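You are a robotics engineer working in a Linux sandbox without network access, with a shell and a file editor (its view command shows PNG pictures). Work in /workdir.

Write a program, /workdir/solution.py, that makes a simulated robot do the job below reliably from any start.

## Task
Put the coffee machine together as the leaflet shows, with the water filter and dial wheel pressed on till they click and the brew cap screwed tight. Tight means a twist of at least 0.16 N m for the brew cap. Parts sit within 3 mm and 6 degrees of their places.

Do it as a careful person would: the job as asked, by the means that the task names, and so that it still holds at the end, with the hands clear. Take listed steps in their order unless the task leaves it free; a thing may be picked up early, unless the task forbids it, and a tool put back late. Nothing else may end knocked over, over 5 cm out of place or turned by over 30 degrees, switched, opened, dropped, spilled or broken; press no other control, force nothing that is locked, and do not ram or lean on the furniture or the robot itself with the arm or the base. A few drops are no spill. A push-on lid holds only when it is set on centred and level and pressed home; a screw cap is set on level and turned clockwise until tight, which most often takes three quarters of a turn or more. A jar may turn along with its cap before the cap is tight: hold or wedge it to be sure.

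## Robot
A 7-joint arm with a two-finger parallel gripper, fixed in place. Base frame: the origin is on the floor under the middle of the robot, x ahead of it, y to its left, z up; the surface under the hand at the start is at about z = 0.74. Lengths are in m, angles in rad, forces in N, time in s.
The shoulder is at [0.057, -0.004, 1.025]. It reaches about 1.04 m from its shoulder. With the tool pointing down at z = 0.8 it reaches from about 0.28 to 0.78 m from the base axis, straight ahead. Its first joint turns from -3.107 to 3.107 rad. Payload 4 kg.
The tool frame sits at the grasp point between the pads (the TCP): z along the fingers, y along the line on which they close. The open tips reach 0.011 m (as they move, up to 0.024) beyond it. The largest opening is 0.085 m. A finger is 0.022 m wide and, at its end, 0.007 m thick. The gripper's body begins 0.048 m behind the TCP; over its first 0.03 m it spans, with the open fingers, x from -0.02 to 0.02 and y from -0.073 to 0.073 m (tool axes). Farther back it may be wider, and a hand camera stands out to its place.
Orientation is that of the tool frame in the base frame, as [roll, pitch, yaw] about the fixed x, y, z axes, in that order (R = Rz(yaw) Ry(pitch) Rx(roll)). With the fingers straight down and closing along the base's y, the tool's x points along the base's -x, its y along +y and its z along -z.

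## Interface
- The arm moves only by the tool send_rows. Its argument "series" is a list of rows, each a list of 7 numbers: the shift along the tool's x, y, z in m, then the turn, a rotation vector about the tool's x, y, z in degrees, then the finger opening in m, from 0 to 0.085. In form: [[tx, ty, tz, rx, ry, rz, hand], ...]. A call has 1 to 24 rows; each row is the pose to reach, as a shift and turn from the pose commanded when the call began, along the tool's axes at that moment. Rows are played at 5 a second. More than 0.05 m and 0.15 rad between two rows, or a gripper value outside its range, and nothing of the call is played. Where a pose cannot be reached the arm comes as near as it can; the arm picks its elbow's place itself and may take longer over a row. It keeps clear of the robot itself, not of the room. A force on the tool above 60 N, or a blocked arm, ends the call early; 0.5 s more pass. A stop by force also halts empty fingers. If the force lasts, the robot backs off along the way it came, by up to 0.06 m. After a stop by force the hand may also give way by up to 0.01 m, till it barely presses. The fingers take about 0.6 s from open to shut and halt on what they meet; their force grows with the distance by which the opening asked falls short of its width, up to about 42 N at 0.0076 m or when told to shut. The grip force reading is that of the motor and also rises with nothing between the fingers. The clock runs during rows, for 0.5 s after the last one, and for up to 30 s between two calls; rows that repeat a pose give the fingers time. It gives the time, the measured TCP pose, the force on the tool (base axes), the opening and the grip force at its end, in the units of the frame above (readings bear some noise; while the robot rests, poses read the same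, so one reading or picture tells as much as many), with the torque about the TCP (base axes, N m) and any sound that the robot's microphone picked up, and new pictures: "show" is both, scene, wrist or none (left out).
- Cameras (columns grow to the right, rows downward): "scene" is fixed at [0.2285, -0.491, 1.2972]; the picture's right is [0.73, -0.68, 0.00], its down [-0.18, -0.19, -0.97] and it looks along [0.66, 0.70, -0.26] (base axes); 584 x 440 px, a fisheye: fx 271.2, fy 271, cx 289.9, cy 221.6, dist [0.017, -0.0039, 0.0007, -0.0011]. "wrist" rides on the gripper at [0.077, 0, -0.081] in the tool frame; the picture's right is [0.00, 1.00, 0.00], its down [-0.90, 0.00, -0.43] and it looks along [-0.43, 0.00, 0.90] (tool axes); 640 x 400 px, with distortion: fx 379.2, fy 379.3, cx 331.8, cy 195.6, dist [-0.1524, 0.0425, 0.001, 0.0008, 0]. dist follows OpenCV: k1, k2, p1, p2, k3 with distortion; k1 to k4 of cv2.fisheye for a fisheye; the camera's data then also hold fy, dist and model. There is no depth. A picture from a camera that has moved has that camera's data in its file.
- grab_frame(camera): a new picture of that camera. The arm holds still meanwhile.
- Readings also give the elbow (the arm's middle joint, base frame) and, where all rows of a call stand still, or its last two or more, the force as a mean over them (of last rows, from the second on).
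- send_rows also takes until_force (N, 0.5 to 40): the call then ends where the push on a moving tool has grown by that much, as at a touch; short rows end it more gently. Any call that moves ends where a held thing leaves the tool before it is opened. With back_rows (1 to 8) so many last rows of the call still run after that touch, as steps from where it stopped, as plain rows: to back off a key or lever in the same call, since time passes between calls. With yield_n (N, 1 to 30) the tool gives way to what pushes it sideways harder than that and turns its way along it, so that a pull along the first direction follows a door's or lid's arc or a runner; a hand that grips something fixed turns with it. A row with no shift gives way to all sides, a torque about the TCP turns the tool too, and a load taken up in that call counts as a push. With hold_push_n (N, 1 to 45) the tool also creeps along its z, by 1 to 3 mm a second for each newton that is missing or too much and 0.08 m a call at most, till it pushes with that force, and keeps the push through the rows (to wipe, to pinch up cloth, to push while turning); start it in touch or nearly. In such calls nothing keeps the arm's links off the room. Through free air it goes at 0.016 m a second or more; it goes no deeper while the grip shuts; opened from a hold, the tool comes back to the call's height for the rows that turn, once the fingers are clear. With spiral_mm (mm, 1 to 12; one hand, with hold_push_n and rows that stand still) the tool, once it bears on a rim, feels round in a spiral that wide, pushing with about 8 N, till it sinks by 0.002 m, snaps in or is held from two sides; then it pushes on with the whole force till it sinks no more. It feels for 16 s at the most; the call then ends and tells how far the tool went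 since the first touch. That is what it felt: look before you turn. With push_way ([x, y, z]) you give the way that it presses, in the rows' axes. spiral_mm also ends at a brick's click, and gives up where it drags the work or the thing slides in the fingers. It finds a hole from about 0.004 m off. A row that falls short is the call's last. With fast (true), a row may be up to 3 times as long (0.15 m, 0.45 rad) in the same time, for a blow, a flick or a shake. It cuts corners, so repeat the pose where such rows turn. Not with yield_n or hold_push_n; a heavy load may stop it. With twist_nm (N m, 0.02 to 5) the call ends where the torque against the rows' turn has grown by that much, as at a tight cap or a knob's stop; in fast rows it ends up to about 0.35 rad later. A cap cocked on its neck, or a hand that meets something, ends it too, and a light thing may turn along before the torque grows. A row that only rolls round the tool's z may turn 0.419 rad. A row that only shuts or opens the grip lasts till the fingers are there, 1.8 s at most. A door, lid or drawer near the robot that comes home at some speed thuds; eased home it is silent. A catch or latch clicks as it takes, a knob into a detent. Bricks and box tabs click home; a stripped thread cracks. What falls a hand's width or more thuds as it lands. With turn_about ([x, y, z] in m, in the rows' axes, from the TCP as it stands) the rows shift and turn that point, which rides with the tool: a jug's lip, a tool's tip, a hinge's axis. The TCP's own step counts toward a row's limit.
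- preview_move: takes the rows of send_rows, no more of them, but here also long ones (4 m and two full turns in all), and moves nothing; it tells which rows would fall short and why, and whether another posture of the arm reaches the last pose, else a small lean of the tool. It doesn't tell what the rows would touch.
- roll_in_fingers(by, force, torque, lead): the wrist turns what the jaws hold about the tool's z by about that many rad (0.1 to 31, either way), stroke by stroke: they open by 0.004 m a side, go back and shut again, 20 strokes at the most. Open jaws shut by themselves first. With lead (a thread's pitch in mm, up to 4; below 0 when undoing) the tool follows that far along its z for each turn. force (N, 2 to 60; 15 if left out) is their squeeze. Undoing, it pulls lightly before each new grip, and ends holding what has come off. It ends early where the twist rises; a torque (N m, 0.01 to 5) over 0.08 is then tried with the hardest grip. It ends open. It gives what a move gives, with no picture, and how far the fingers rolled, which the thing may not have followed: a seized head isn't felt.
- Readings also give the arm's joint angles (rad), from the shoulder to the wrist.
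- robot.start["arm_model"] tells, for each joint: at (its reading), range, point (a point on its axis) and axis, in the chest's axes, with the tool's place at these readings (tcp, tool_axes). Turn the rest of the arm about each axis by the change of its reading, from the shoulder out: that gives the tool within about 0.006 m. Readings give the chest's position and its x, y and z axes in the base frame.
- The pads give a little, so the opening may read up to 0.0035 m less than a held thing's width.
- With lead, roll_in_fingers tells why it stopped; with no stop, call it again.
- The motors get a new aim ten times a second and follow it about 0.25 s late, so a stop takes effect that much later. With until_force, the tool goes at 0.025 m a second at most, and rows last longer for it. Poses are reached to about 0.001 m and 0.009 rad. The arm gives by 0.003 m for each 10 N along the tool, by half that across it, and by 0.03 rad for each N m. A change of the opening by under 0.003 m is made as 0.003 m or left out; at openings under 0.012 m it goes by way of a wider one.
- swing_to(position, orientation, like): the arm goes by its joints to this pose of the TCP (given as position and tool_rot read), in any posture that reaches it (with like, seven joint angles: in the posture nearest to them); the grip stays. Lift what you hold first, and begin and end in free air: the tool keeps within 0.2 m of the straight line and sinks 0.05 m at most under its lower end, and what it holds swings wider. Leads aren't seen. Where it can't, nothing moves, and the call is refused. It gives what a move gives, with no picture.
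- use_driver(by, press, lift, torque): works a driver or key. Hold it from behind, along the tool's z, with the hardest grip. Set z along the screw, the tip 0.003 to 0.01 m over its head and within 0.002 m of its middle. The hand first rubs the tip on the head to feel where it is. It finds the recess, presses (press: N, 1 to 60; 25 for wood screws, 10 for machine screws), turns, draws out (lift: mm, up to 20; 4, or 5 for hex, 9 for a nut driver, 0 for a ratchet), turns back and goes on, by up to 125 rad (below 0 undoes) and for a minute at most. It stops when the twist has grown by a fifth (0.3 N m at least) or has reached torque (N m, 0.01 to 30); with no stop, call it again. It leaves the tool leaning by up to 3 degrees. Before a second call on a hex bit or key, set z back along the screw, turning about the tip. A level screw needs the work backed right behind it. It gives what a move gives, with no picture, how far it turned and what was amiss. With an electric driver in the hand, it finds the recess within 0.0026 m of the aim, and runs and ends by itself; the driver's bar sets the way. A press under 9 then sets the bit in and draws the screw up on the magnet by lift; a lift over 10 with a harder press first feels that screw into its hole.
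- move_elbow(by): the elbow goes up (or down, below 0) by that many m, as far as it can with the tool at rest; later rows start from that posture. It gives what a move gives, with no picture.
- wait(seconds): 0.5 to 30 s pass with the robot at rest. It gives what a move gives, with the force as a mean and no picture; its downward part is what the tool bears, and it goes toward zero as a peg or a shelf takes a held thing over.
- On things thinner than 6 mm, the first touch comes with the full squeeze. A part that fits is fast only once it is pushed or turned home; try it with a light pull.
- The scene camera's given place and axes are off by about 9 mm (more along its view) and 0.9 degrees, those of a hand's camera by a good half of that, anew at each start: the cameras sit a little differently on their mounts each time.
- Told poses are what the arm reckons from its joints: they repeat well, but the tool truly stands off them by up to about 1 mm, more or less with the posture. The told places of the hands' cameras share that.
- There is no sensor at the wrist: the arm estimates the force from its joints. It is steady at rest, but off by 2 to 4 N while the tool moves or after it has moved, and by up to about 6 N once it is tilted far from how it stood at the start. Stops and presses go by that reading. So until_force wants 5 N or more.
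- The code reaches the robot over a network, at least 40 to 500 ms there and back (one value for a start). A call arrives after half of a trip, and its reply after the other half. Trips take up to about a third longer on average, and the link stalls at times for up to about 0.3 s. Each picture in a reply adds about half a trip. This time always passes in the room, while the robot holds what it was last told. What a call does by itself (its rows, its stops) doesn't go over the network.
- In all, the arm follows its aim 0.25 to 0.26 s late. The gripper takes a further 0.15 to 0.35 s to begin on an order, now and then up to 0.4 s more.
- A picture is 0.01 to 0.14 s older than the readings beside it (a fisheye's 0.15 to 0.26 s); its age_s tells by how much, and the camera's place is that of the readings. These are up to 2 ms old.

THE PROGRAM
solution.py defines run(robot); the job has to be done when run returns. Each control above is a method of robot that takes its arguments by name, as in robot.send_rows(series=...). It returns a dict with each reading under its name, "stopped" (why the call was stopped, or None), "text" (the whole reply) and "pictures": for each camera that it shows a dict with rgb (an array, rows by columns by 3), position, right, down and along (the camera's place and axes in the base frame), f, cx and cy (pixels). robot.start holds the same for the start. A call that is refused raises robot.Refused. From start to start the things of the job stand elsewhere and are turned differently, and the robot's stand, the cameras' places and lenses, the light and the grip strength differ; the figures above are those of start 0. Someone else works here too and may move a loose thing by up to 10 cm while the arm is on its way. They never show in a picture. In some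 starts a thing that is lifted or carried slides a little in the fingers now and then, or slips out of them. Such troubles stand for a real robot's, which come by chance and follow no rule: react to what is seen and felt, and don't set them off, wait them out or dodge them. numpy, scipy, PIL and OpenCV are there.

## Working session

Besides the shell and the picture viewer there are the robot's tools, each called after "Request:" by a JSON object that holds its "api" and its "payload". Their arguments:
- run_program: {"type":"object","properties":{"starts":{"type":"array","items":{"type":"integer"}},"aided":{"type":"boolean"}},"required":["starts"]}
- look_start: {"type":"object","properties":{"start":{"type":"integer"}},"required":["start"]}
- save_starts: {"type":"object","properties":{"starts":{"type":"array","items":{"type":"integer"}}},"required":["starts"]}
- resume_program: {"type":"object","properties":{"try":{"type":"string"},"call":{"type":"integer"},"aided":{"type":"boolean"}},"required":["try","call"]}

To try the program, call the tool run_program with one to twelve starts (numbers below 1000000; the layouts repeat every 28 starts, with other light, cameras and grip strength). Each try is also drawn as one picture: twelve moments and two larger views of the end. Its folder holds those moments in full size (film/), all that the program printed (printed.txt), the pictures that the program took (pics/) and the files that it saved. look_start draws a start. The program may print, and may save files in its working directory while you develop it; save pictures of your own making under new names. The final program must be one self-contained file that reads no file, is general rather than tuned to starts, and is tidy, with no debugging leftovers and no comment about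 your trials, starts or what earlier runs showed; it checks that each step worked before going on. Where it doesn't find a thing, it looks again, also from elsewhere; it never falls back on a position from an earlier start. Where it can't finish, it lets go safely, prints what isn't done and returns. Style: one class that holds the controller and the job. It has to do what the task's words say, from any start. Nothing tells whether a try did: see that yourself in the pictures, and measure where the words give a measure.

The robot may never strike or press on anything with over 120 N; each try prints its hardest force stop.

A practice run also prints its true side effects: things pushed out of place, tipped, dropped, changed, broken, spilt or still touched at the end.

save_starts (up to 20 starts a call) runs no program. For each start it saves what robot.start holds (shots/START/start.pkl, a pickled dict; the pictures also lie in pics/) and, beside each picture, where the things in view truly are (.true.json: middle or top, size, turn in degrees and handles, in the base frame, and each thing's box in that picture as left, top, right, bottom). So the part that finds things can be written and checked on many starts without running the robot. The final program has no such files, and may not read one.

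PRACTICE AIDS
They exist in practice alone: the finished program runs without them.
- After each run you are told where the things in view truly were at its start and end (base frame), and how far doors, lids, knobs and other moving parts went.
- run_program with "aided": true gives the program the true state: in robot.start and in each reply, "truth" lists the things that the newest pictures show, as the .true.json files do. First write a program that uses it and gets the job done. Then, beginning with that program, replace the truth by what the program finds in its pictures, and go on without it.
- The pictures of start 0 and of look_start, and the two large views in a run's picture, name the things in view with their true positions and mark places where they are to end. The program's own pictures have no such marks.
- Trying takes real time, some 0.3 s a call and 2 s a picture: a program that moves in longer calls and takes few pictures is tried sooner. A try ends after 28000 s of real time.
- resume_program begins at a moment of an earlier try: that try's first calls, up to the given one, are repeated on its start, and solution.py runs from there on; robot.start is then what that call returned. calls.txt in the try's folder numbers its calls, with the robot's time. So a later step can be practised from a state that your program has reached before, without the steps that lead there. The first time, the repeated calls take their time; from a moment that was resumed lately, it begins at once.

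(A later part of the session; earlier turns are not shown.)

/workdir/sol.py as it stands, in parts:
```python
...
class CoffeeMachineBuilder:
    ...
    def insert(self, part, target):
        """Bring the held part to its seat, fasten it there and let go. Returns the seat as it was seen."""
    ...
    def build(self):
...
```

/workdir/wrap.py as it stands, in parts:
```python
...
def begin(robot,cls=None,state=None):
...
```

```bash
cd /workdir; cat > solution.py <<'E'
import sys
sys.path.insert(0,'/workdir')
import wrap
def run(robot):
    wrap.begin(robot).build()
E
sed -n 700,1130p sol.py
```

```text
# ---------------------------------------------------------------- the job

SIGHT = 18 * DEG  # between the fingers and a line of sight that passes them freely
SWEEP = 18 * DEG  # between the pictures of a survey
ON_TABLE = np.array([1, 1, 0, 0, 0, 20.0])  # how a thing on the table may be off, for each metre of doubt
ANYHOW = np.array([1, 1, 1, 20, 20, 20.0])  # the same for a thing that may be raised or tilted
SLIDE = np.array([4 * MM, 0.7 * MM, 5 * DEG])  # how a load may move between the pads: down, across and tilting
TIGHT = 0.3  # N m, well over what the cap needs
GIVE = 0.0003  # of the arm along the tool, for each newton
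FLOORS = np.array([0, 16, 47, 126, 135]) * MM  # the table, the machine's base, the grid, the lid and the top
AWKWARD = 3  # the cost from which a grasp is cramped or near the arm's limits
WELLS = 9 * MM  # how deep the seats in the machine's base are
SEARCHES = [  # a slanted look near by or a sweep at a radius; a faint find counts only at last
    Bag(slant=slant, radius=radius, least=least) for slant, radius, least in
    ((8, 0, 0.4), (0, 0.55, 0.4), (35, 0, 0.36), (0, 0.66, 0.36), (0, 0.42, 0.3), (20, 0, 0), (0, 0.55, 0))]


def no_cover(_):
    return NO_FACES


def is_seen(found):
    return found.edge > 0.25 and found.score > 0.18 or found.edge > 0.55 and found.colour > 0.12


def best_borne_out(fits):
    """Of like poses, the one that explains the most edges: one that only lacks some of them fits well, too."""
    merits = [found.prior * found.edge * (found.colour + 0.7 * np.clip(found.contrast, -0.6, 0.6)) for found in fits]
    return fits[np.argmax([found.count * (merit - 0.45 * max(merits)) for found, merit in zip(fits, merits)])]


class Trouble(Exception):
    """A step did not work."""


class CoffeeMachineBuilder:
    def __init__(self, robot):
        self.robot = robot
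        self.arm = arm_from(robot.start)
        self.held = None
        self.fast = False  # the part in work has clicked or is tight
        self.lost = None  # where it was last known, if it has gone astray
        self.misses = []  # where it seemed to lie but could not be taken
        self.take(robot.start)
        self.opening = OPEN
        told = inverse(self.tool) @ camera_pose(robot.start["pictures"]["wrist"])
        self.camera = Bag(told=told, mount=told, table=USUAL_TABLE)
        self.machine = None
        self.machine_doubtful = False
        self.ground = None
        self.places = {}
        self.seated = []
        self.failures = Counter()

    # ------------------------------------------------------------ moving

    def take(self, reply):
        """Note a reply's readings. Returns whether the call was stopped."""
        self.tool = frame(reply["position"], Rotation.from_euler("xyz", reply["tool_rot"]).as_matrix())
        self.joints, self.width = np.array(reply["joint angles"]), reply["width"]
        self.force, self.moment = np.array(reply["force"]), np.array(reply["moment"])
        self.fast |= any(sound in reply.get("heard", "") for sound in ("snap", "click"))
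        if self.held and ("left the tool" in str(reply["stopped"])
                          or self.width < max(self.held.width - 6 * MM, 0.4 * self.held.width)):
            self.places.pop(self.held.part.name)
            self.lost, self.held = self.tool @ self.held.pose, None
            raise Trouble("it slipped out of the fingers")
        return bool(reply["stopped"])

    def rows_to(self, poses):
        rows, last = [], np.zeros(3)
        for step in inverse(self.tool) @ np.array(poses):
            turn = rotation_of(step)
            last = min(turn, turn - 2 * np.pi * unit(turn), key=lambda option: norm(option - last))
            rows.append([*step[:3, 3].tolist(), *(last / DEG).tolist(), self.opening])
        return rows

    def follow(self, poses, **guards):
        """Pass through the poses and come to rest. Returns whether the tool was stopped on the way."""
        poses = [*poses, poses[-1]]
        for first in range(0, len(poses), 24):
            if self.take(self.robot.send_rows(series=self.rows_to(poses[first:first + 24]), **guards)):
                return True
        return False

    def move(self, *goals, step=0.02, **guards):
        poses = [self.tool]
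        for goal in goals:
            poses += line(poses[-1], goal, step)
        if self.follow(poses[1:], **guards):
            raise Trouble("the hand met something")

    def settle(self, goal):
        """Take out what the arm is off by after a move."""
        for _ in range(3):
            if norm((self.tool - goal)[:3, 3]) > 0.55 * MM or norm(rotation_of(inverse(goal) @ self.tool)) > 0.4 * DEG:
                self.move(goal, goal)

    def set_fingers(self, opening):
        self.opening = float(opening)
        self.take(self.robot.send_rows(series=[[0, 0, 0, 0, 0, 0, self.opening]] * 3))

    def open_hand(self):
        """Open the fingers wide, as soon as there is room for that."""
        tools = [shifted(self.tool, UP * height) for height in np.arange(0, 0.15, 0.02)]
        tool = next((tool for tool in tools if self.clearance([tool], hand_points(OPEN)) > 4 * MM), tools[-1])
        if tool is not tools[0]:
            self.move(within_reach(self.arm, tool))
        if self.opening < OPEN:
            self.set_fingers(OPEN)

    def load_points(self):
        return apply(self.held.pose, self.held.part.shape.skin) if self.held else np.zeros((0, 3))

    def rise(self, pose, load):
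        """Poses from this one up to where hand and load pass over everything."""
        tallest = max([0.145] + [apply(pose, shape.skin)[:, 2].max() - TABLE for shape, pose in self.things()])
        height = TABLE + tallest + 0.04 + norm(load, axis=1).max(initial=0.04) - pose[2, 3]
        heights = np.linspace(0, height, int(height / 0.03) + 2)[1:] if height > 0 else ()
        return [within_reach(self.arm, shifted(pose, UP * z)) for z in heights] or [pose]

    def skylines(self):
        """How high things stand over each cell of the table, as maps with margins of 5 to 30 mm round them."""
        tops = np.zeros_like(self.ground.hill)
        for shape, pose in self.things():
            for solid in shape.solids:
                corners = apply(pose @ solid.pose, solid.half * list(product((-1, 1), repeat=3)))
                corners -= self.ground.cells[0, 0]
                hull = cv2.convexHull(np.int32(np.round(corners[:, :2] / 0.005)))
                tops = np.maximum(tops, cv2.fillConvexPoly(np.zeros_like(tops), hull, corners[:, 2].max()))
        discs = [cv2.getStructuringElement(cv2.MORPH_ELLIPSE, (size, size)) for size in range(3, 15, 2)]
        return [np.maximum(self.ground.hill, cv2.dilate(tops, disc)) for disc in discs]

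    def low_road(self, goal, joints, points):
        """Poses that take the load to the goal low over the table, round what stands there and clear of its edge.

        The hand turns as on the joints' own way. A node of the search is the load's x and y and how far that turn is.
        """
        load, skylines, step = self.load_points(), self.skylines(), 0.02
        turns = step * np.arange(int(np.abs(joints - self.joints) @ (7.5, 2, 4, 2, 7.5, 7.5, 7.5)) + 2)
        own_way = [self.tool, *(tool_at(self.arm, q) for q in np.linspace(self.joints, joints, len(turns))[1:-1]), goal]
        turning = Slerp(turns, Rotation.from_matrix(np.array(own_way)[:, :3, :3]))
        ends = np.array([(*apply(tool, load.mean(0))[:2], turn) for tool, turn in ((self.tool, 0), (goal, turns[-1]))])

        def tools_at(nodes, widest):
            tools = np.tile(np.eye(4), (len(nodes), 1, 1))
            tools[:, :3, :3] = turning(np.clip(nodes[:, 2], 0, turns[-1])).as_matrix()
            tools[:, :3, 3] = nodes - tools[:, :3, :3] @ load.mean(0)
            for tool, from_end in zip(tools, KDTree(ends).query(nodes)[0]):
                spots, skyline = apply(tool, points), skylines[min(int(from_end / 0.015), widest)]
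                tool[2, 3] += (self.on_ground(skyline, spots) - spots[:, 2]).max() + TABLE + 0.025
            return tools

        def rate(nodes):
            tools = tools_at(nodes, 5)
            fall = tools[:, 2, 3] + (tools[:, 2, :3] @ load.T).min(1) - TABLE
            edge = (0.03 / (0.01 + self.on_ground(self.ground.inside, nodes))) ** 2
            effort = np.minimum(strain(self.arm, tools[:, None]).min(1), 100)
            return fall, fall + (0.1 + 3 * fall) * edge + 0.02 * (1 + effort)
        cells = self.ground.cells[::4, ::4, :2].reshape(-1, 2)
        cells = cells[KDTree(np.linspace(*ends[:, :2], 20)).query(cells)[0] < 0.27]
        grid = np.array([ends[0], *((x, y, turn) for turn, (x, y) in product(turns, cells)), ends[1]])
        falls, perils = np.concatenate([rate(nodes) for nodes in np.array_split(grid, len(turns))], 1)
        road = tools_at(safest_way(grid, falls, perils, step), 3)
        road[[0, -1], 2, 3] = np.maximum(road[[0, -1], 2, 3], (self.tool[2, 3], goal[2, 3]))
        road[:, 2, 3] = maximum_filter1d(road[:, 2, 3], 3)
        return [*(within_reach(self.arm, tool) for tool in road), goal]

    def can_follow(self, poses):
        some = [poses[k] for k in np.unique(np.linspace(0, len(poses) - 1, 24).astype(int))]
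        try:
            return "would fall short" not in self.robot.preview_move(series=self.rows_to(some))
        except self.robot.Refused:
            return False

    def go(self, goal, onward=()):
        """Travel to a pose in free air, in a posture from which the arm can follow the onward poses."""
        load = self.load_points()
        swivel = strain(self.arm, np.array([goal, *onward])).argmin()
        joints, points = postures(self.arm, goal)[swivel], np.concatenate([hand_points(round(self.width, 3)), load])
        if self.held:
            road = self.low_road(goal, joints, points)
            if self.can_follow([*road, *onward]):
                return self.move(*road, step=0.03)
        if np.abs(joints - self.joints).max() < 0.6 and self.clearance(line(self.tool, goal), points) > 0.012:
            return self.move(goal)
        way_up, way_down = self.rise(self.tool, load), self.rise(goal, load)[::-1]
        if way_up[-1] is not self.tool:
            self.move(*way_up, step=0.035)
        start = postures(self.arm, self.tool)[0]
        pieces = int(abs(self.bearing(goal[:3, 3]) - self.bearing(self.tool[:3, 3])) / 1.1) + 1
        for like in np.linspace(start, joints, pieces + 1)[1:-1]:
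            self.swing(self.rise(tool_at(self.arm, like), load)[-1], like, swivel)
        self.swing(way_down[0], joints, swivel)
        if way_down[0] is not goal:
            self.move(*way_down[1:], goal, step=0.035)

    def swing(self, goal, like, swivel):
        """Go by the joints to the goal, or as near to it as their limits allow in this posture."""
        wanted = like + wrapped(postures(self.arm, goal)[swivel] - like)
        joints = np.clip(wanted, self.arm.limits[:, 0] + 0.05, self.arm.limits[:, 1] - 0.05)
        if (joints != wanted).any():
            goal = tool_at(self.arm, joints)
        try:
            reply = self.robot.swing_to(position=goal[:3, 3].tolist(), like=joints.tolist(),
                                        orientation=Rotation.from_matrix(goal[:3, :3]).as_euler("xyz").tolist())
        except self.robot.Refused:
            via = [tool_at(self.arm, q) for q in np.linspace(self.joints, joints, 6)[1:-1]]
            return self.move(*via, goal, step=0.035)
        if self.take(reply):
            raise Trouble("the hand met something")

    # ------------------------------------------------------------ what stands where

    def things(self, but=None):
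        """Shape and pose of all that is known and not in the hand."""
        poses = {**self.places, **{part.name: self.machine @ part.seat for part in self.seated}}
        known = [(part.shape, poses[part.name]) for part in PARTS
                 if part.name in poses and part is not but and not (self.held and part is self.held.part)]
        return known + ([(MACHINE, self.machine)] if self.machine is not None else [])

    def clearance(self, tools, points, but=None):
        """How near the points on the tool come to anything, at any of these poses."""
        points = np.concatenate([apply(tool, points) for tool in tools])
        gap = points[:, 2].min() - TABLE
        for shape, pose in self.things(but):
            for solid in shape.solids:
                near = points[norm(points - (pose @ solid.pose)[:3, 3], axis=1) < norm(solid.half) + 0.03]
                gap = distance(solid, pose, near).min(initial=gap)
        return gap

    def cover(self, but=None, machine=True):
        """A function that gives the faces which may hide something in a view."""
        faces = [apply(pose, shape.faces) for shape, pose in self.things(but) if machine or shape is not MACHINE]
        faces = np.concatenate([NO_FACES, *faces])
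        if self.held and self.held.part is not but:
            load = apply(inverse(self.camera.mount) @ self.held.pose, self.held.part.shape.faces)
            return lambda view: np.concatenate([apply(view.from_base, faces), load])
        return lambda view: apply(view.from_base, faces)

    def map_table(self, views):
        """Mark where the table is bare or bears known things. Far-off rest is taken for a steep hill."""
        cells = table_cells(self.arm.shoulder + (0.3, 0, 0), 1.0, 0.005)
        votes = [sample((likeness(view.colour, "table") - 0.4) * view.free, warp(view, cells)) for view in views]
        bare = sum(votes) > 0.1
        bare |= distance(MACHINE.solids[0], self.machine, cells.reshape(-1, 3)).reshape(bare.shape) < 0.02
        bare = cv2.morphologyEx(np.uint8(bare), cv2.MORPH_OPEN, np.ones((4, 4)))
        table = cv2.morphologyEx(bare, cv2.MORPH_CLOSE, cv2.getStructuringElement(cv2.MORPH_ELLIPSE, (29, 29)))
        inside, outside = (0.005 * cv2.distanceTransform(mask, cv2.DIST_L2, 5) for mask in (table, 1 - table))
        far = norm((cells - self.arm.shoulder)[..., :2], axis=2) > 0.6
        self.ground = Bag(cells=cells, inside=inside, hill=np.minimum(1.6 * outside, 0.28) * far)

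    def on_ground(self, layer, points):
        return sample(layer, (points[:, :2] - self.ground.cells[0, 0, :2]) / 0.005)

    # ------------------------------------------------------------ seeing

    def picture(self):
        return view_from(self.robot.grab_frame(camera="wrist")["pictures"]["wrist"], self.width, self.camera)

    def bearing(self, point):
        return np.arctan2(*(point - self.arm.shoulder)[1::-1])

    def look(self, target, heading, slant, span, either_side=False):
        """A picture of the target from that far off, with the camera slanted toward the heading."""
        aim = self.camera.mount[:3, 3] + span * np.array([-np.sin(SIGHT), 0, np.cos(SIGHT)])
        points, options = np.concatenate([hand_points(OPEN), self.load_points()]), []
        for side, turn, less in product((0, 180)[:1 + either_side], (0, 25, -25, 50, -50), (0, 10, 25, 45)):
            tool = pointing_down(heading + (side + turn) * DEG, slant - SIGHT - less * DEG)
            wanted = shifted(tool, target - tool[:3, :3] @ aim)
            tool = within_reach(self.arm, wanted)
            cost = abs(turn) / 60 + less / (12 if either_side else 25)
            cost += (25 if either_side else 8) * norm(tool - wanted) / span
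            options.append((cost + min(strain(self.arm, tool[None]).min(), 30) / 3, tool))
        least, best = np.inf, None
        for cost, tool in sorted(options, key=lambda option: option[0]):
            for _ in range(20):
                if cost < least and (self.clearance([tool], points) < 0.03 or self.hills([tool]).dip > 0):
                    cost, tool = cost + 0.3, within_reach(self.arm, shifted(tool, UP * 0.015))
            if cost < least:
                cost += 80 * self.hills([tool]).height
            if either_side and cost < least:
                eye = apply(tool, self.camera.mount[:3, 3])
                ray = np.linspace(eye, target + 0.06 * unit(eye - target), 25)
                cost += 3 * (self.clearance([np.eye(4)], ray) < 0.01)
            if cost < least:
                least, best = cost, tool
        self.go(best)
        return self.picture()

    def hills(self, tools):
        """How high the hills are under the hand, where there may be a wall, and how deep it dips into them."""
        points = np.concatenate([apply(tool, hand_points(OPEN)[::3]) for tool in tools])
        heights = self.on_ground(self.ground.hill, points) if self.ground else np.zeros(1)
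        return Bag(height=heights.max(), dip=max(0, (heights + TABLE - points[:, 2]).max()))

    def overhead(self, bearing, radius):
        target = (*(self.arm.shoulder[:2] + radius * np.array([np.cos(bearing), np.sin(bearing)])), TABLE)
        return self.look(np.array(target), bearing + np.pi / 2, 0, 0.47)

    def find_machine(self):
        """Look to ever wider sides for the red body, and take pictures from all round it."""
        first = self.bearing(self.tool[:3, 3])
        for side in (0, -1, 1, -2, 2, -3, 3):
            view = self.overhead(first + side * 1.5 * SWEEP, 0.55)
            cells = table_cells(view.tool[:2, 3], 0.4, 0.005) + UP * 0.135
            red = sample(likeness(view.colour, "red") * view.free, warp(view, cells)) > 0.6
            red = cv2.erode(np.uint8(red), np.ones((7, 7))) > 0
            if red.sum() < 10:
                continue
            target = np.median(cells[red], 0) - UP * 0.135
            bearing = self.bearing(target)
            views = [self.look(target, bearing + heading, 0, 0.47) for heading in (np.pi / 2, np.pi / 4)]
            for pose in candidates(relief(views, target, 0.32, 0.004), MACHINE, np.eye(4), 1):
                self.machine = pose
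                views += [self.look(pose[:3, 3] + UP * 0.05, bearing + heading * DEG, slant * DEG, 0.36)
                          for heading, slant in ((140, 35), (80, 8), (15, 30), (-35, 5), (-85, 35), (-140, 10))]
                if self.calibrate(views):
                    return
                self.camera.mount, self.camera.table = self.camera.told, USUAL_TABLE
        raise Trouble("the machine was not found")

    def measure_table(self, views):
        """Take the table's colour in this light from a band round the machine."""
        cells, colours = table_cells(self.machine[:2, 3], 0.25, 0.01).reshape(-1, 3), []
        band = cells[np.abs(distance(MACHINE.solids[0], self.machine, cells) - 0.07) < 0.04]
        for view in views:
            shown = band[in_sight(view, view.from_base, band, self.cover()(view))]
            colours += list(sample(view.colour, project(view, apply(view.from_base, shown))) + view.zero)
        if colours:
            self.camera.table = np.median([table_colour(view.colour + view.zero, np.median(colours, 0))
                                           for view in views], 0)

    def calibrate(self, views):
        """Fit the machine's place and the camera's mount together; the finger pads then pin down the mount's shift."""
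        self.measure_table(views)
        camera = self.camera
        whole = [view_from(view.picture, None, camera) for view in views]
        pivot, slack, reaches = camera.mount[:3, 3], (4, 4, 7, 11, 11, 11), (12, 8, 6, 4, 3)
        for _ in range(3):
            machine, mount = self.machine, camera.mount

            def pose_in(view, x):
                return inverse(view.tool @ nudged(mount, x[6:], pivot)) @ nudged(machine, x, machine[:3, 3])
            spread = np.array([*reaches[0] * 0.4 * ON_TABLE, *slack]) * MM
            x = fit(MACHINE_HULL, views, pose_in, spread, no_cover, reaches)
            self.machine, mount = nudged(machine, x, machine[:3, 3]), nudged(mount, x[6:], pivot)
            shift = fit(PADS, whole, lambda _, x: inverse(shifted(mount, x)), np.full(3, 1.5 * MM), no_cover)
            camera.mount = shifted(mount, shift)
            pivot, slack, reaches = PADS.points.mean(0), (0, 0, 0, 6, 6, 6), (4, 3, 2, 2)
            views = [view_from(view.picture, view.opening, camera) for view in views]
        return judge(MACHINE, views, lambda view: view.from_base @ self.machine, no_cover).score > 0.3

    def refit(self, shape, pose, views, spread, cover):
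        """The pose that suits the views best near this one, and how well it does."""
        pivot = apply(pose, shape.points.mean(0))
        x = fit(shape, views, lambda view, x: view.from_base @ nudged(pose, x, pivot), spread, cover)
        pose = nudged(pose, x, pivot)
        return Bag(pose=pose, **vars(judge(shape, views, lambda view: view.from_base @ pose, cover)))

    def weigh(self, part, pose, views, spread, prior):
        """Refit a loose part, and rank the fit by how likely such a pose is."""
        middle = apply(pose, part.middle)
        views = [view for view in views if norm(apply(view.from_base, middle)[:2]) < apply(view.from_base, middle)[2]]
        found = self.refit(part.shape, pose, views, spread, self.cover(part))
        found.part, found.middle = part, apply(found.pose, part.middle)
        found.prior = prior * 0.8 ** sum(norm(apply(miss, part.middle) - found.middle) < 0.02
                                         and miss[:3, 2] @ found.pose[:3, 2] > 0.7 for miss in self.misses)
        found.rank = found.prior * found.score
        return found

    def fit_flat(self, part, pose, views, doubt, prior=1.0):
        """The best fit of a part that lies flat, trying both ways round where its ends differ."""
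        ends = (0, np.pi) if part.turns == 1 or flips_of(pose) == 1 else (0,)
        poses = [nudged(pose, np.array([0, 0, 0, 0, 0, end]), apply(pose, part.middle)) for end in ends]
        fits = [self.weigh(part, pose, views, doubt * ON_TABLE, prior * share) for pose, share in zip(poses, (1, 0.92))]
        return best_borne_out(fits)

    def fit_askew(self, part, pose, views, prior):
        """Fits of a part that may lean on something near this pose."""
        fits = []
        for x, y in ((0, 0), (1, 0), (-1, 0), (0, 1), (0, -1)):
            leaning = nudged(pose, np.array([0, 0, 0, x, y, 0]) * 14 * DEG, apply(pose, part.middle))
            for doubt in (7 * MM, 3 * MM):
                found = self.weigh(part, leaning, views, doubt * ANYHOW, prior)
                leaning = found.pose
            fits.append(found)
        return fits

    def has_room(self, part, pose, slack):
        """Whether the part would be over the table there and reach into nothing by more than that slack."""
        skin = apply(pose, part.shape.skin)
        gaps = [skin[:, 2].min() - TABLE]
        for shape, other in self.things(part):
            for solid in shape.solids:
                gaps.append(distance(solid, other, skin + UP * WELLS * (solid is MACHINE.solids[0])).min())
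            if shape is not MACHINE:
                gaps += [distance(solid, pose, apply(other, shape.skin)).min() for solid in part.shape.solids]
        return min(gaps) > -slack and self.on_ground(self.ground.inside, apply(pose, part.middle)[None])[0] > 4 * MM

    def could_lean(self, part, pose, slack):
        """Whether the part would have room there and touch something."""
        return self.has_room(part, pose, slack) and self.clearance([pose], part.shape.skin, part) < slack

    def could_rest(self, part, pose):
        """Whether the part could lie there with something under its middle."""
        foot = np.array([[*apply(pose, part.middle)[:2], apply(pose, part.shape.skin)[:, 2].min()]])
        return abs(self.clearance([np.eye(4)], foot, part)) < 3 * MM and self.could_lean(part, pose, 3 * MM)

    def is_in_seat(self, part, pose, slack=1.0):
        """Whether the part would lie in its seat at this pose, if perhaps not yet all the way."""
        off = inverse(self.machine @ part.seat) @ pose
        shift, back = apply(off, part.middle) - part.middle, unit(part.way[-2] - part.way[-1])
        turn = np.arccos(np.clip(min(off[2, 2], off[0, 0] if part.turns == 1 else 1), -1, 1))
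        most = {"push": 0.07, "screw": 0.014}.get(part.finish, 0.008)
        return (norm(np.cross(shift, back)) < 6 * MM * slack and abs(shift @ back) < most * slack
                and turn < 12 * DEG * slack ** 1.5)

    def suspects(self, part, ground, views, floors):
        """Where the part seems to lie flat at one of these heights over the table, the likeliest first."""
        found = [self.fit_flat(part, pose, views, 3 * MM, rest.prior * (0.92 if floor else 1))
                 for rest in part.rests if rest.prior == 1 or self.lost is not None
                 for floor in floors
                 for pose in candidates(ground, part.shape, shifted(rest.pose, UP * floor), 6 if floor else 14)
                 if self.could_lean(part, pose, 3 * MM if self.lost is None else 10 * MM)]
        return sorted(found, key=lambda found: -found.rank)

    def sweep(self, radius):
        """Pictures of the table to both sides of the machine, and their relief."""
```

```bash
cd /workdir; sed -n 1130,1420p sol.py
```

```text
        """Pictures of the table to both sides of the machine, and their relief."""
        middle = self.bearing(self.machine[:3, 3])
        views = [self.overhead(middle + side * SWEEP, radius) for side in np.arange(-3.5, 4)]
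        return views, relief(views, self.arm.shoulder + apply(spin(middle), np.array([0.4, 0, 0])), 0.72)

    def survey(self):
        """Map the table and find the parts on it."""
        views, ground = self.sweep(0.55)
        self.map_table(views)
        fits = [found for part in PARTS for found in self.suspects(part, ground, views, FLOORS[:1])]
        for found in sorted(fits, key=lambda found: -found.rank):
            if is_seen(found) and found.part.name not in self.places and self.could_rest(found.part, found.pose):
                self.places[found.part.name] = found.pose

    def without_ghosts(self, part, fits, views):
        """The fits but those through which the views still show the edges of known things."""
        core, through = part.middle + 0.85 * (part.shape.faces - part.middle), np.zeros(len(fits))
        for view, (shape, pose) in product(views, self.things(part)):
            points, pixels, normals = trace(shape, view, view.from_base @ pose, self.cover(part)(view))
            points, shown = apply(view.from_base @ pose, points), support(view, pixels, normals) - 0.35
            for k, found in enumerate(fits):
                near = norm(np.cross(unit(points), apply(view.from_base, found.middle)), axis=1) < 0.05
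                if near.any():
                    through[k] += shown[near] @ hidden(points[near], apply(view.from_base @ found.pose, core))
        return [found for found, amount in zip(fits, through) if amount < 0.1 * found.edge * found.count]

    def seek(self, part, ground, views, floors, guesses):
        """The likeliest fit, if any, of a part that has gone astray and may lie anyhow."""
        flat = self.without_ghosts(part, self.suspects(part, ground, views, floors), views)
        fits = [found for found in flat if self.could_rest(part, found.pose)]
        seeds = [(pose, 1) for pose in guesses]
        for flips in range(3):
            seeds += [(found.pose, found.prior) for found in flat if flips_of(found.pose) == flips][:2]
        leaning = [found for pose, prior in seeds for found in self.fit_askew(part, pose, views, 0.88 * prior)]
        for found in sorted(leaning, key=lambda found: -found.rank)[:1]:
            leaning += self.fit_askew(part, found.pose, views, found.prior)
        fits += [found for found in leaning
                 if self.could_lean(part, found.pose, 4.5 * MM) or self.is_in_seat(part, found.pose, 2.5)]
        seat = self.machine @ part.seat
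        if any(norm((seat - pose)[:2, 3]) < 0.1 for pose in guesses):
            fits += [self.weigh(part, seat, views, MM * ANYHOW, 1), *self.fit_askew(part, seat, views, 0.88)]
        fits = self.without_ghosts(part, [found for found in fits if is_seen(found)], views)
        if not fits:
            return None
        nearness = [0.65 + 0.35 * np.exp(-norm(found.middle[:2] - self.lost[:2, 3]) / 0.1) for found in fits]
        best = fits[np.argmax([near * found.rank / (1 + 60 / found.count) for near, found in zip(nearness, fits)])]
        return best_borne_out([found for found in fits if norm(found.middle - best.middle) < 0.03])

    def search_near(self, part, slant):
        """Look for a part from three sides, around and under the place where it was last known."""
        landing = self.lost
        while self.clearance([landing], part.shape.skin, part) > 3 * MM:
            landing = shifted(landing, -UP * 3 * MM)
        target = apply(landing, part.middle)
        views = [self.look(target, self.bearing(target) + heading * DEG, slant, 0.42) for heading in (80, 0, -80)]
        return self.seek(part, relief(views, target, 0.3), views, FLOORS, [landing])

    def inspect(self, part, pose, least):
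        """Measure a part near this pose from close by. Returns whether its edges show at least that well."""
        self.places[part.name] = pose
        target, bearing = apply(pose, part.middle), self.bearing(pose[:3, 3])
        side = np.arctan2(pose[1, 0], pose[0, 0]) if part.turns and not flips_of(pose) % 2 else bearing + np.pi / 2
        views = [self.look(target, side, 45 * DEG, 0.28, either_side=True)]
        side = wrapped(np.arctan2(self.tool[1, 0], self.tool[0, 0]) - bearing)
        views.append(self.look(target, bearing + side / 2, 0, 0.3))
        if self.lost is None:
            found = self.fit_flat(part, pose, views, 4 * MM)
        else:
            views.append(self.look(target, bearing + side - np.sign(side) * np.pi / 2, 35 * DEG, 0.28, True))
            found = self.seek(part, relief(views, target, 0.12), views, FLOORS, [pose])
        del self.places[part.name]
        if norm((pose - self.machine)[:2, 3]) > 0.19:  # away from the machine, little can pass for a part
            least *= 0.75
        if found and is_seen(found) and found.edge > least:
            self.places[part.name] = found.pose
        return part.name in self.places

    def locate(self, part):
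        """Measure a loose part afresh, searching ever wider if it is not where it was. Returns whether it is found."""
        last = self.places.get(part.name)
        if last is not None and self.inspect(part, last, 0 if self.lost is None else SEARCHES[0].least):
            return True
        if self.lost is None:
            self.lost = self.machine if last is None else last
        for search in SEARCHES:
            if search.slant:
                found = self.search_near(part, search.slant * DEG)
            else:
                views, ground = self.sweep(search.radius)
                found = self.seek(part, ground, views, FLOORS[:1], [])
            if found and self.inspect(part, found.pose, search.least):
                return True
            if found:
                self.misses.append(found.pose)
        return False

    def see_load(self, view, pose, spread):
        """The held part's pose in the fingers as this picture has it near the given one, and how well its edges fit."""
        shape, to_camera, faces = self.held.part.shape, inverse(self.camera.mount), self.cover(self.held.part)(view)
        down, pads = unit(-view.tool[2, :3] * (1, 0, 1)), UP * (fingertip(self.width) - 8 * MM)

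        def slid(x):
            return nudged(pose, np.array([*(x[0] * down + x[1] * np.cross((0, 1, 0), down)), 0, x[2], 0]), pads)
        seen = slid(fit(shape, [view], lambda _, x: to_camera @ slid(x), spread, lambda _: faces))
        return Bag(pose=seen, edge=judge(shape, [view], lambda _: to_camera @ seen, lambda _: faces).edge)

    def has_slid(self, view):
        """Note how the held part sits in the fingers now. Returns whether that is far from how it was taken."""
        held = self.held
        still, moved = (self.see_load(view, held.seen, share * SLIDE) for share in (0.08, 1))
        if moved.edge > still.edge + 0.08:
            held.pose, held.seen = moved.pose @ inverse(held.seen) @ held.pose, moved.pose
        change, pads = held.pose @ inverse(held.taken), UP * (fingertip(self.width) - 8 * MM)
        return norm(apply(change, pads) - pads) > 2.4 * MM or norm(rotation_of(change)) > 2.5 * DEG

    def see_machine(self, view):
        """How the machine stands off its known place in this picture, which takes in the arm's own error there."""
        for doubt in (2 * MM, 7 * MM):
            spread = np.array([doubt, doubt, 0.7 * MM, 0.002, 0.002, 4 * doubt])
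            found = self.refit(MACHINE, self.machine, [view], spread, self.cover(machine=False))
            if found.edge > 0.35:
                break
        if found.edge < 0.2:
            self.machine_doubtful = True
            raise Trouble("the machine is not where it was")
        if norm(apply(found.pose, MACHINE.skin) - apply(self.machine, MACHINE.skin), axis=1).max() > 4 * MM:
            self.machine_doubtful = True
        return found.pose @ inverse(self.machine)

    def remeasure_machine(self):
        """Find the machine anew near its last place, with all that is seated on it."""
        target, bearing = self.machine[:3, 3], self.bearing(self.machine[:3, 3])
        views = [self.look(target, bearing + heading * DEG, 12 * DEG, 0.47) for heading in (80, 0, -80)]
        poses = [self.machine, *candidates(relief(views, target, 0.32, 0.004), MACHINE, np.eye(4), 2)]
        fits = [self.refit(MACHINE, pose, views, 4 * MM * ON_TABLE, self.cover(machine=False)) for pose in poses]
        self.machine, self.machine_doubtful = max(fits, key=lambda found: found.edge).pose, False

    # ------------------------------------------------------------ planning

    def backed(self, tool, by=0.05):
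        return tool @ frame(-UP * by)

    def site(self, part, grasps, poses, way, margin, offsets=((0, 0, 0),)):
        """A function that rates a grasp for handling the part at the best of these poses, and lower bounds for it.

        The tool may stand off the true grasp by one of the offsets. Each finger keeps half the margin from the part.
        """
        poses, offsets = zip(*((shifted(pose, offset), offset) for offset in offsets for pose in poses))
        tools = np.array(poses)[None] @ np.array([grasp.pose for grasp in grasps])[:, None]
        spans = np.array([[grasp.width] for grasp in grasps]) + 2 * np.abs((tools[..., :3, 1] * offsets).sum(-1))
        tilt = np.arccos(np.clip(-tools[..., 2, 2], -1, 1))
        usable = (tilt < 62 * DEG) & (spans < OPEN - 3 * MM)
        ends = shifted(tools[usable], way[-1])
        paths = np.stack([*(shifted(ends, offset - way[-1]) for offset in way),
                          self.backed(ends, 0.025), self.backed(ends)], 1)
        bounds = np.full(tilt.shape, np.inf)
        bounds[usable] = strain(self.arm, paths).min(-1) if len(ends) else 0
        bounds += 1.2 * (tilt / (45 * DEG)) ** 2

        def rate(index):
            grasp, best = grasps[index], Bag(cost=np.inf)
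            hand, load = hand_points(grasp.width), apply(inverse(grasp.pose), part.shape.skin)
            for k in np.argsort(bounds[index]):
                if bounds[index, k] >= best.cost:
                    break
                path = [shifted(tools[index, k], offset) for offset in way]
                parting = [path[-1], self.backed(path[-1], 0.025), self.backed(path[-1])]
                opening = min(OPEN, round(spans[index, k] + margin, 4))
                gap = min(self.clearance(path, hand, part), self.clearance(parting, hand_points(opening), part))
                if gap > 0.8 * MM:
                    above = self.clearance(self.rise(path[0], load), np.concatenate([hand[::4], load]), part)
                    cost = bounds[index, k] + 2.5 * np.exp(-gap / 0.004) + 3 * np.exp(-above / 0.004)
                    cost += 60 * self.hills(path).dip
                    if above > 0 and cost < best.cost:
                        best = Bag(cost=cost, pose=poses[k], way=way, opening=opening)
            return best
        return Bag(rate=cache(rate), bounds=bounds.min(1))

    def free_spot(self, part):
        """A bare place on the table within easy reach."""
        cells = self.ground.cells[::3, ::3].reshape(-1, 3)
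        room = self.ground.inside[::3, ::3].ravel()
        for shape, pose in self.things(part):
            for solid in shape.solids:
                room = np.minimum(room, distance(solid, pose, cells + UP * 0.01))
        out = norm((cells - self.arm.shoulder)[:, :2], axis=1)
        away = norm(cells - self.places[part.name][:3, 3], axis=1)
        return cells[np.argmax(np.minimum(room, 0.11) - 0.5 * np.maximum(np.abs(out - 0.5) - 0.08, 0) - 0.04 * away)]

    def stage(self, part, grasps, rest, spot):
        """A site on the table. A part that is laid down there does not point its top away from the arm."""
        poses = [frame(spot) @ spin(angle * DEG) @ rest.pose @ twin
                 for angle in range(0, 360, 20) for twin in (part.twins[::3] if rest.flips == 1 else part.twins[:1])]
        poses = [pose for pose in poses if pose[:2, 2] @ unit((spot - self.arm.shoulder)[:2]) < 0.2]
        return self.site(part, grasps, poses, np.array(down(0.02, 0)), AMPLE)

    def source(self, part, cramped=False):
        """The site where a loose part lies. A cramped one may be taken a little off its middle."""
        fingers = (SCANT, [np.zeros(3), *outline(0, 7 * MM)[::4]]) if cramped else (AMPLE,)
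        return self.site(part, part.grasps, self.places[part.name] @ part.twins, np.array(down(0.03, 0)), *fingers)

    def hardship(self, part):
        """The least cost of taking a loose part, or any cost that is not awkward."""
        source, least = self.source(part), np.inf
        for index in np.argsort(source.bounds):
            if least > max(source.bounds[index], AWKWARD):
                least = min(least, source.rate(index).cost)
        return least

    def hemmed_in_by(self, part):
        """The loose parts that would be much harder to take once this one is in its seat."""
        seat = self.machine @ part.seat
        near = [other for other in PARTS[PARTS.index(part) + 1:]
                if other.name in self.places and norm((self.places[other.name] - seat)[:2, 3]) < 0.2]
        self.seated.append(part)
        costs = [self.hardship(other) for other in near]
        self.seated.pop()
        return [other for other, cost in zip(near, costs) if cost > AWKWARD and cost > self.hardship(other) + 1]

    def plan(self, part, to_seat, cramped=False):
        """The best grasp, if any, with where to take the part: to its seat, or else to a better start on the table.

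        A part that lies askew or cramped is first moved to the open.
        """
        pose, source, way = self.places[part.name], self.source(part, cramped), part.way @ self.machine[:3, :3].T
        seat = self.site(part, part.grasps, self.machine @ part.seat @ part.twins, way, SCANT)
        if part.finish == "screw":
            seat.bounds[[grasp.pose[2, 2] > -np.cos(6 * DEG) for grasp in part.grasps]] = np.inf
        if cramped or not to_seat or 0.07 < norm(pose[:2, 2]) < 0.997:
            seat.bounds[:] = np.inf
        costs = [grasp.cost + 0.4 * self.failures[id(grasp)] for grasp in part.grasps]
        flips, spot = flips_of(pose), self.free_spot(part)
        targets = [(0, seat)]
        for rest in part.rests:
            if rest.flips <= flips:
                detour = (2 if flips else 4) + 3 * rest.flips + 5 * (0 < flips == rest.flips)
                targets.append((detour, self.stage(part, part.grasps, rest, spot)))
        options = [(detour + cost + target.bounds[index], index, target)
                   for detour, target in targets for index, cost in enumerate(costs)]
        best = Bag(cost=np.inf)
        for bound, index, target in sorted(options, key=lambda option: option[0] + source.bounds[option[1]]):
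            if bound + source.bounds[index] >= best.cost:
                break
            if bound + source.rate(index).cost < best.cost:
                cost = bound - target.bounds[index] + source.rate(index).cost + target.rate(index).cost
                if cost < best.cost:
                    best = Bag(cost=cost, grasp=part.grasps[index], source=source.rate(index),
                               target=target.rate(index), direct=target is seat)
        return best if best.cost < np.inf else None

    def plan_shove(self, part):
        """A way, if any, for the shut fingers to push a part toward the open, off its middle so that it turns."""
        pose, spot, points = self.places[part.name], self.free_spot(part), hand_points(0)
        skin, middle = apply(pose, part.shape.skin), apply(pose, part.middle)
        heights = skin[:, 2].min() + 5 * MM, skin[:, 2].max() - 20 * MM
        hands = self.backed(np.array([pointing_down(self.bearing(middle) + heading * DEG, lean * DEG) for heading, lean
                                      in product(range(0, 360, 45), range(-60, 61, 20))]), fingertip(0))
        slants, options = norm(hands[:, :2, 2], axis=1), []
        for angle, (before, length) in product(range(0, 360, 20), ((0.035, 0.07), (0.02, 0.035))):
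            way, aside = spin(angle * DEG)[:3, :2].T
            goal, pushed = middle + way * 0.07, shifted(pose, way * length * 0.7)
            if (norm((goal - self.arm.shoulder)[:2]) > max(0.6, norm((middle - self.arm.shoulder)[:2]) + 0.01)
                    or self.on_ground(self.ground.inside, apply(pushed, part.shape.skin)).min() <= 0
                    or not self.has_room(part, pushed, 3 * MM)):
                continue
            for side, high in product((-1, 1), (0, 1)):
                tip = middle + way * ((skin - middle) @ way).min()
                tip += 0.65 * side * aside * ((skin - middle) @ (side * aside)).max()
                touches = shifted(hands, (*tip[:2], max(heights[:1 + high])) + 0.011 * np.outer(slants, UP))
                starts = shifted(touches, -way * before)
                paths = np.stack([self.backed(starts), starts, shifted(touches, way * length)], 1)
                costs = strain(self.arm, paths).min(1) + 1.6 * slants + side + high + 30 * norm(goal - spot)
                options += [Bag(cost=cost - 100 * length, tools=tools, pose=pushed)
                            for cost, tools in zip(costs, paths) if cost < np.inf]
        for option in sorted(options, key=lambda option: option.cost):
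            above, start, end = option.tools
            if (self.clearance([start, end], points[::3], part) > 3 * MM and self.hills(option.tools).dip == 0
                    and self.clearance(line(above, start), points) > 3 * MM
                    and self.clearance(line(start, end), points, part) > 3 * MM):
                return option
        return None
    # ------------------------------------------------------------ handling

    def pick(self, part, plan):
        grasp, pose, tool = plan.grasp, self.places[part.name], plan.source.pose @ plan.grasp.pose
        self.set_fingers(plan.source.opening)
        self.go(self.backed(tool), [tool])
        found = self.refit(part.shape, pose, [self.picture()], 1.2 * MM * ON_TABLE, self.cover(part))
        if found.edge < 0.25 or found.edge < 0.5 and found.score < 0.1:
            self.misses.append(pose)
            raise Trouble("it is no longer where it was")
```

```bash
cd /workdir; sed -n 1420,1700p sol.py
```

```text
            raise Trouble("it is no longer where it was")
        self.places[part.name], tool = found.pose, found.pose @ inverse(pose) @ tool
        self.move(self.backed(tool, 0.04))
        if self.follow(line(self.tool, tool, 0.005), until_force=9):  # the joints' friction may pass for a touch
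            self.move(tool, step=0.005, until_force=8)
        self.settle(tool)
        tool = self.tool
        self.set_fingers(0)
        if not max(grasp.width - 5 * MM, 0.2 * grasp.width) < self.width < grasp.width + 3 * MM:
            self.misses.append(pose)
            self.lost = pose
            self.let_go(plan.source.opening)
            raise Trouble("the fingers missed it")
        pose = inverse(grasp.pose)
        pose[[0, 2], 3] = (inverse(tool) @ found.pose)[[0, 2], 3]
        if part.finish == "screw" and self.is_in_seat(part, found.pose):
            self.take(self.robot.roll_in_fingers(by=-14, force=18, torque=3 * TIGHT, lead=-4))
            self.set_fingers(0)
            tool = self.tool
        self.held, self.lost = Bag(part=part, width=self.width, pose=pose, taken=pose), None
        self.held.seen = self.see_load(self.picture(), pose, SLIDE * (0.3, 1, 0.2)).pose
        if self.follow(line(self.tool, shifted(tool, UP * 0.03), 0.005), until_force=15):
            self.move(tool, step=0.005)
            self.let_go(plan.source.opening)
            self.lost, self.fast = found.pose, part.finish == "click" and self.is_in_seat(part, found.pose)
            raise Trouble("it is caught on something")
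        self.fast, self.misses = False, []

    def shove(self, part):
        """Push a part that no grasp reaches to where one may."""
        self.lost = self.places[part.name]
        plan = self.plan_shove(part)
        self.misses += [self.lost] * (1 if plan else 4)  # what cannot even be touched is likely a false find
        if not plan:
            raise Trouble("no grasp is free")
        above, start, end = plan.tools
        self.set_fingers(0)
        self.go(above, [start, end])
        self.move(start, step=0.005, until_force=12)
        self.follow(line(self.tool, end, 0.005), until_force=10)
        self.lost = self.places[part.name] = plan.pose
        back = between(self.tool, start, 0.2)
        self.move(back, self.backed(back, 0.07), step=0.01)

    def let_go(self, opening=None):
        """Open the fingers and draw them back."""
        if self.held:
            self.places[self.held.part.name] = self.tool @ self.held.pose
        self.held = None
        self.set_fingers(opening or min(OPEN, self.width + 0.009))
        self.move(self.backed(self.tool), step=0.01)

    def tools_for(self, pose, way):
        """Where the tool has to be for its load to pass along this way to the pose."""
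        return [shifted(pose, offset) @ inverse(self.held.pose) for offset in way]

    def advance(self, goal, way, force):
        """Push on toward the goal and a little beyond. Returns how far short of it the tool ends."""
        self.follow(line(self.tool, shifted(goal, way * MM), 0.002), until_force=force)
        return (goal - self.tool)[:3, 3] @ way

    def press(self, way, force, **more):
        """Bear along this way with that force for a moment, then take the strain out of the arm."""
        self.follow([self.tool] * 7, hold_push_n=force, push_way=(way @ self.tool[:3, :3]).tolist(), **more)
        self.follow([shifted(self.tool, -way * GIVE * (force - 3))])

    def set_aside(self, target):
        """Stand the load on the table."""
        part, tools = self.held.part, self.tools_for(target.pose, target.way)
        self.go(tools[0], tools[1:])
        self.has_slid(self.picture())
        tools = self.tools_for(target.pose, target.way)
        self.settle(tools[0])
        self.advance(shifted(tools[-1], -UP * 3 * MM), -UP, 6)
        self.let_go()
        self.places[part.name] = target.pose

    def put_down(self):
        """Set the load on the table in the way that the hand manages best."""
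        part, grasp = self.held.part, Bag(pose=inverse(self.held.pose), width=round(self.width, 3))
        spot = self.free_spot(part)
        targets = [(self.stage(part, [grasp], rest, spot).rate(0), rest.flips) for rest in part.rests]
        target = min(targets, key=lambda pair: pair[0].cost + 3 * pair[1])[0]
        if target.cost == np.inf:
            raise Trouble("there is no room to put it down")
        self.set_aside(target)

    def enter(self, part, tools, way):
        """Lead the load into its seat, feeling for the opening if need be. Returns whether it went in."""
        allowed = {"click": 4, "screw": 10, "push": 10}.get(part.finish, 2.2) * MM
        legs = zip([self.tool, *tools[1:]], tools[1:-1])
        if self.follow([pose for start, end in legs for pose in line(start, end, 0.005)], until_force=9):
            return False
        self.settle(tools[-2])
        if self.advance(tools[-1], way, 10) > allowed:
            self.press(way, 9, spiral_mm=4)
            self.advance(shifted(self.tool, way * ((tools[-1] - self.tool)[:3, 3] @ way)), way, 10)
        return -3 * MM < (tools[-1] - self.tool)[:3, 3] @ way < allowed and not self.has_slid(self.picture())

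    def insert(self, part, target):
        """Bring the held part to its seat, fasten it there and let go. Returns the seat as it was seen."""
        way, tools = unit(target.way[-1] - target.way[-2]), self.tools_for(target.pose, target.way)
        self.go(tools[0], tools[1:])
        for _ in range(2):
            view = self.picture()
            if self.has_slid(view):
                raise Trouble("it has slid in the fingers")
            seat = self.see_machine(view) @ target.pose
            if self.machine_doubtful:
                raise Trouble("the machine has moved")
            tools = self.tools_for(seat, target.way)
            if self.enter(part, tools, way):
                break
            inside = (self.tool - tools[-2])[:3, 3] @ way
            self.move(*([shifted(self.tool, -way * inside)] if inside > 0 else []), tools[1], tools[0], step=0.005)
        else:
            self.lost = seat  # it may be the wrong way up
            raise Trouble("it would not go in")
        if part.finish == "screw":
            self.screw()
        if part.finish == "click":
            self.click_home(26)
        self.let_go()
        return seat

    def click_home(self, most):
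        """Press ever harder until it clicks."""
        for force in range(18, most + 1, 4):
            if not self.fast:
                self.press(-UP, force)

    def press_top(self, part, seat):
        """Press a part home with shut fingers on its top. Returns whether it clicked."""
        tool = frame(rotation=self.tool[:3, :3])
        touch = shifted(tool, seat[:3, 3] + UP * 2 * part.middle[2] - tool[:3, 2] * fingertip(0))
        self.move(shifted(touch, UP * 0.03))
        self.set_fingers(0)
        self.move(shifted(touch, UP * 0.014))
        self.advance(touch, -UP, 8)
        self.click_home(38)
        self.move(shifted(touch, UP * 0.04))
        return self.fast

    def push_home(self, part, seat):
        """Push the bin on with shut fingers on its handle. Returns whether it stops at its seat's depth."""
        tool, way = frame(rotation=self.tool[:3, :3]), seat[:3, 1]
        tip = tool[:3, 2] * fingertip(0)
        touch = shifted(tool, apply(seat, np.array([0, -43.6, 31]) * MM) - tip - way * 0.011 * abs(tool[2, 2]))
        ready = shifted(touch, -way * (0.018 + (seat - self.places[part.name])[:3, 3] @ way))
        self.move(self.backed(ready))
        self.set_fingers(0)
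        self.move(ready)
        self.follow(line(self.tool, shifted(touch, -way * 0.006), 0.004), until_force=12)
        for force in (8, 10, 12):
            stopped = self.follow(line(self.tool, shifted(touch, way * 0.011), 0.001), until_force=force)
            short = (touch - self.tool)[:3, 3] @ way
            if short < 1.5 * MM:
                break
        self.places[part.name] = shifted(seat, -way * max(short, 0))
        back = shifted(self.tool, -way * 0.015)
        self.move(back, self.backed(back), step=0.01)
        return stopped and short < 2.5 * MM or self.check(part)

    def screw(self):
        """Turn the cap on until even a fresh grip no longer moves it with TIGHT."""
        self.places[self.held.part.name] = self.tool @ self.held.pose
        self.held = None
        for _ in range(4):
            reply = self.robot.roll_in_fingers(by=14, force=18, torque=TIGHT, lead=4)
            self.take(reply)
            self.opening = self.width
            self.fast = "twist" in str(reply["stopped"]) and abs(reply["fingers rolled"]) < 0.3
            if self.fast:
                break

    def check(self, part):
        """Whether the part is seen at its seat, from above or else also from the side."""
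        self.open_hand()
        seat, views = self.machine @ part.seat, []
        middle, front = apply(seat, part.middle), np.arctan2(-seat[1, 1], -seat[0, 1])
        for heading in (None, front, front + np.pi / 2):
            view = self.picture() if heading is None else self.look(middle, heading, 50 * DEG, 0.27, either_side=True)
            view.from_base = view.from_base @ self.see_machine(view)
            views.append(view)
            found = self.refit(part.shape, seat, views, 2.5 * MM * ANYHOW, self.cover(part))
            off = inverse(seat) @ found.pose
            turn = norm(rotation_of(off)[:3 if part.turns else 2])
            shift = norm(apply(off, part.middle) - part.middle)
            if found.edge > 0.3 and shift < (1.4 + 0.4 * len(views)) * MM and turn < (1.5 + len(views)) * DEG:
                return True
        return False

    def finish(self, part, seat):
        """Do what a part in its seat still needs. Returns whether it is then as it should be."""
        if part.finish == "push":
            return self.push_home(part, seat)
        if part.finish == "click":
            return self.fast or self.press_top(part, seat)
        return (self.fast or not part.finish) and self.check(part)

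    def return_to_seat(self, part, plan):
        """Bring the empty hand to where this plan would have left it. Returns the seat as it is seen from there."""
        tool = shifted(plan.target.pose, plan.target.way[-1]) @ plan.grasp.pose
        self.set_fingers(plan.source.opening)
        self.go(self.backed(tool), [tool])
        return self.see_machine(self.picture()) @ self.machine @ part.seat

    def bring(self, part, to_seat):
        """Take a part to its seat, or else to the open. After any trouble, get the hand free and begin again."""
        self.fast, self.lost, self.misses, plan = False, None, [], None
        for _ in range(14):
            try:
                if self.machine_doubtful:
                    self.remeasure_machine()
                if self.held:
                    self.put_down()
                self.open_hand()
                if len(self.misses) > 14 or not self.locate(part):
                    print(f"{part.name}: it is nowhere to be had")
                    return False
                fell_in = plan and plan.direct and self.is_in_seat(part, self.places[part.name])
                if fell_in and self.finish(part, self.return_to_seat(part, plan)):
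                    return True
                plan = self.plan(part, to_seat) or self.plan(part, to_seat, cramped=True)
                if not plan:
                    self.shove(part)
                    continue
                self.pick(part, plan)
                if not plan.direct:
                    self.set_aside(plan.target)
                    if not to_seat:
                        return True
                elif self.finish(part, self.insert(part, plan.target)):
                    return True
                else:
                    self.lost = self.places[part.name]
                    raise Trouble("it is not home")
            except (Trouble, self.robot.Refused) as trouble:
                print(f"{part.name}: {trouble}")
                if plan:
                    self.failures[id(plan.grasp)] += 1
        return False

    def stand_clear(self):
        """Set down whatever is in the hand and lift the hand away."""
        for step in (lambda: self.held and self.put_down(), self.open_hand,
                     lambda: self.move(*self.rise(self.tool, self.load_points()))):
            try:
                step()
            except (Trouble, self.robot.Refused) as trouble:
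                print(f"While clearing away: {trouble}")

    def build(self):
        try:
            self.find_machine()
            self.survey()
            for part in PARTS:
                for other in self.hemmed_in_by(part):
                    self.bring(other, to_seat=False)
                if not self.bring(part, to_seat=True):
                    break
                self.seated.append(part)
        except (Trouble, self.robot.Refused) as trouble:
            print(trouble)
        self.stand_clear()
        missing = [part.name for part in PARTS[len(self.seated):]]
        print(f"Not done: {', '.join(missing)}." if missing else "The coffee machine is put together.")


def run(robot):
    CoffeeMachineBuilder(robot).build()
```

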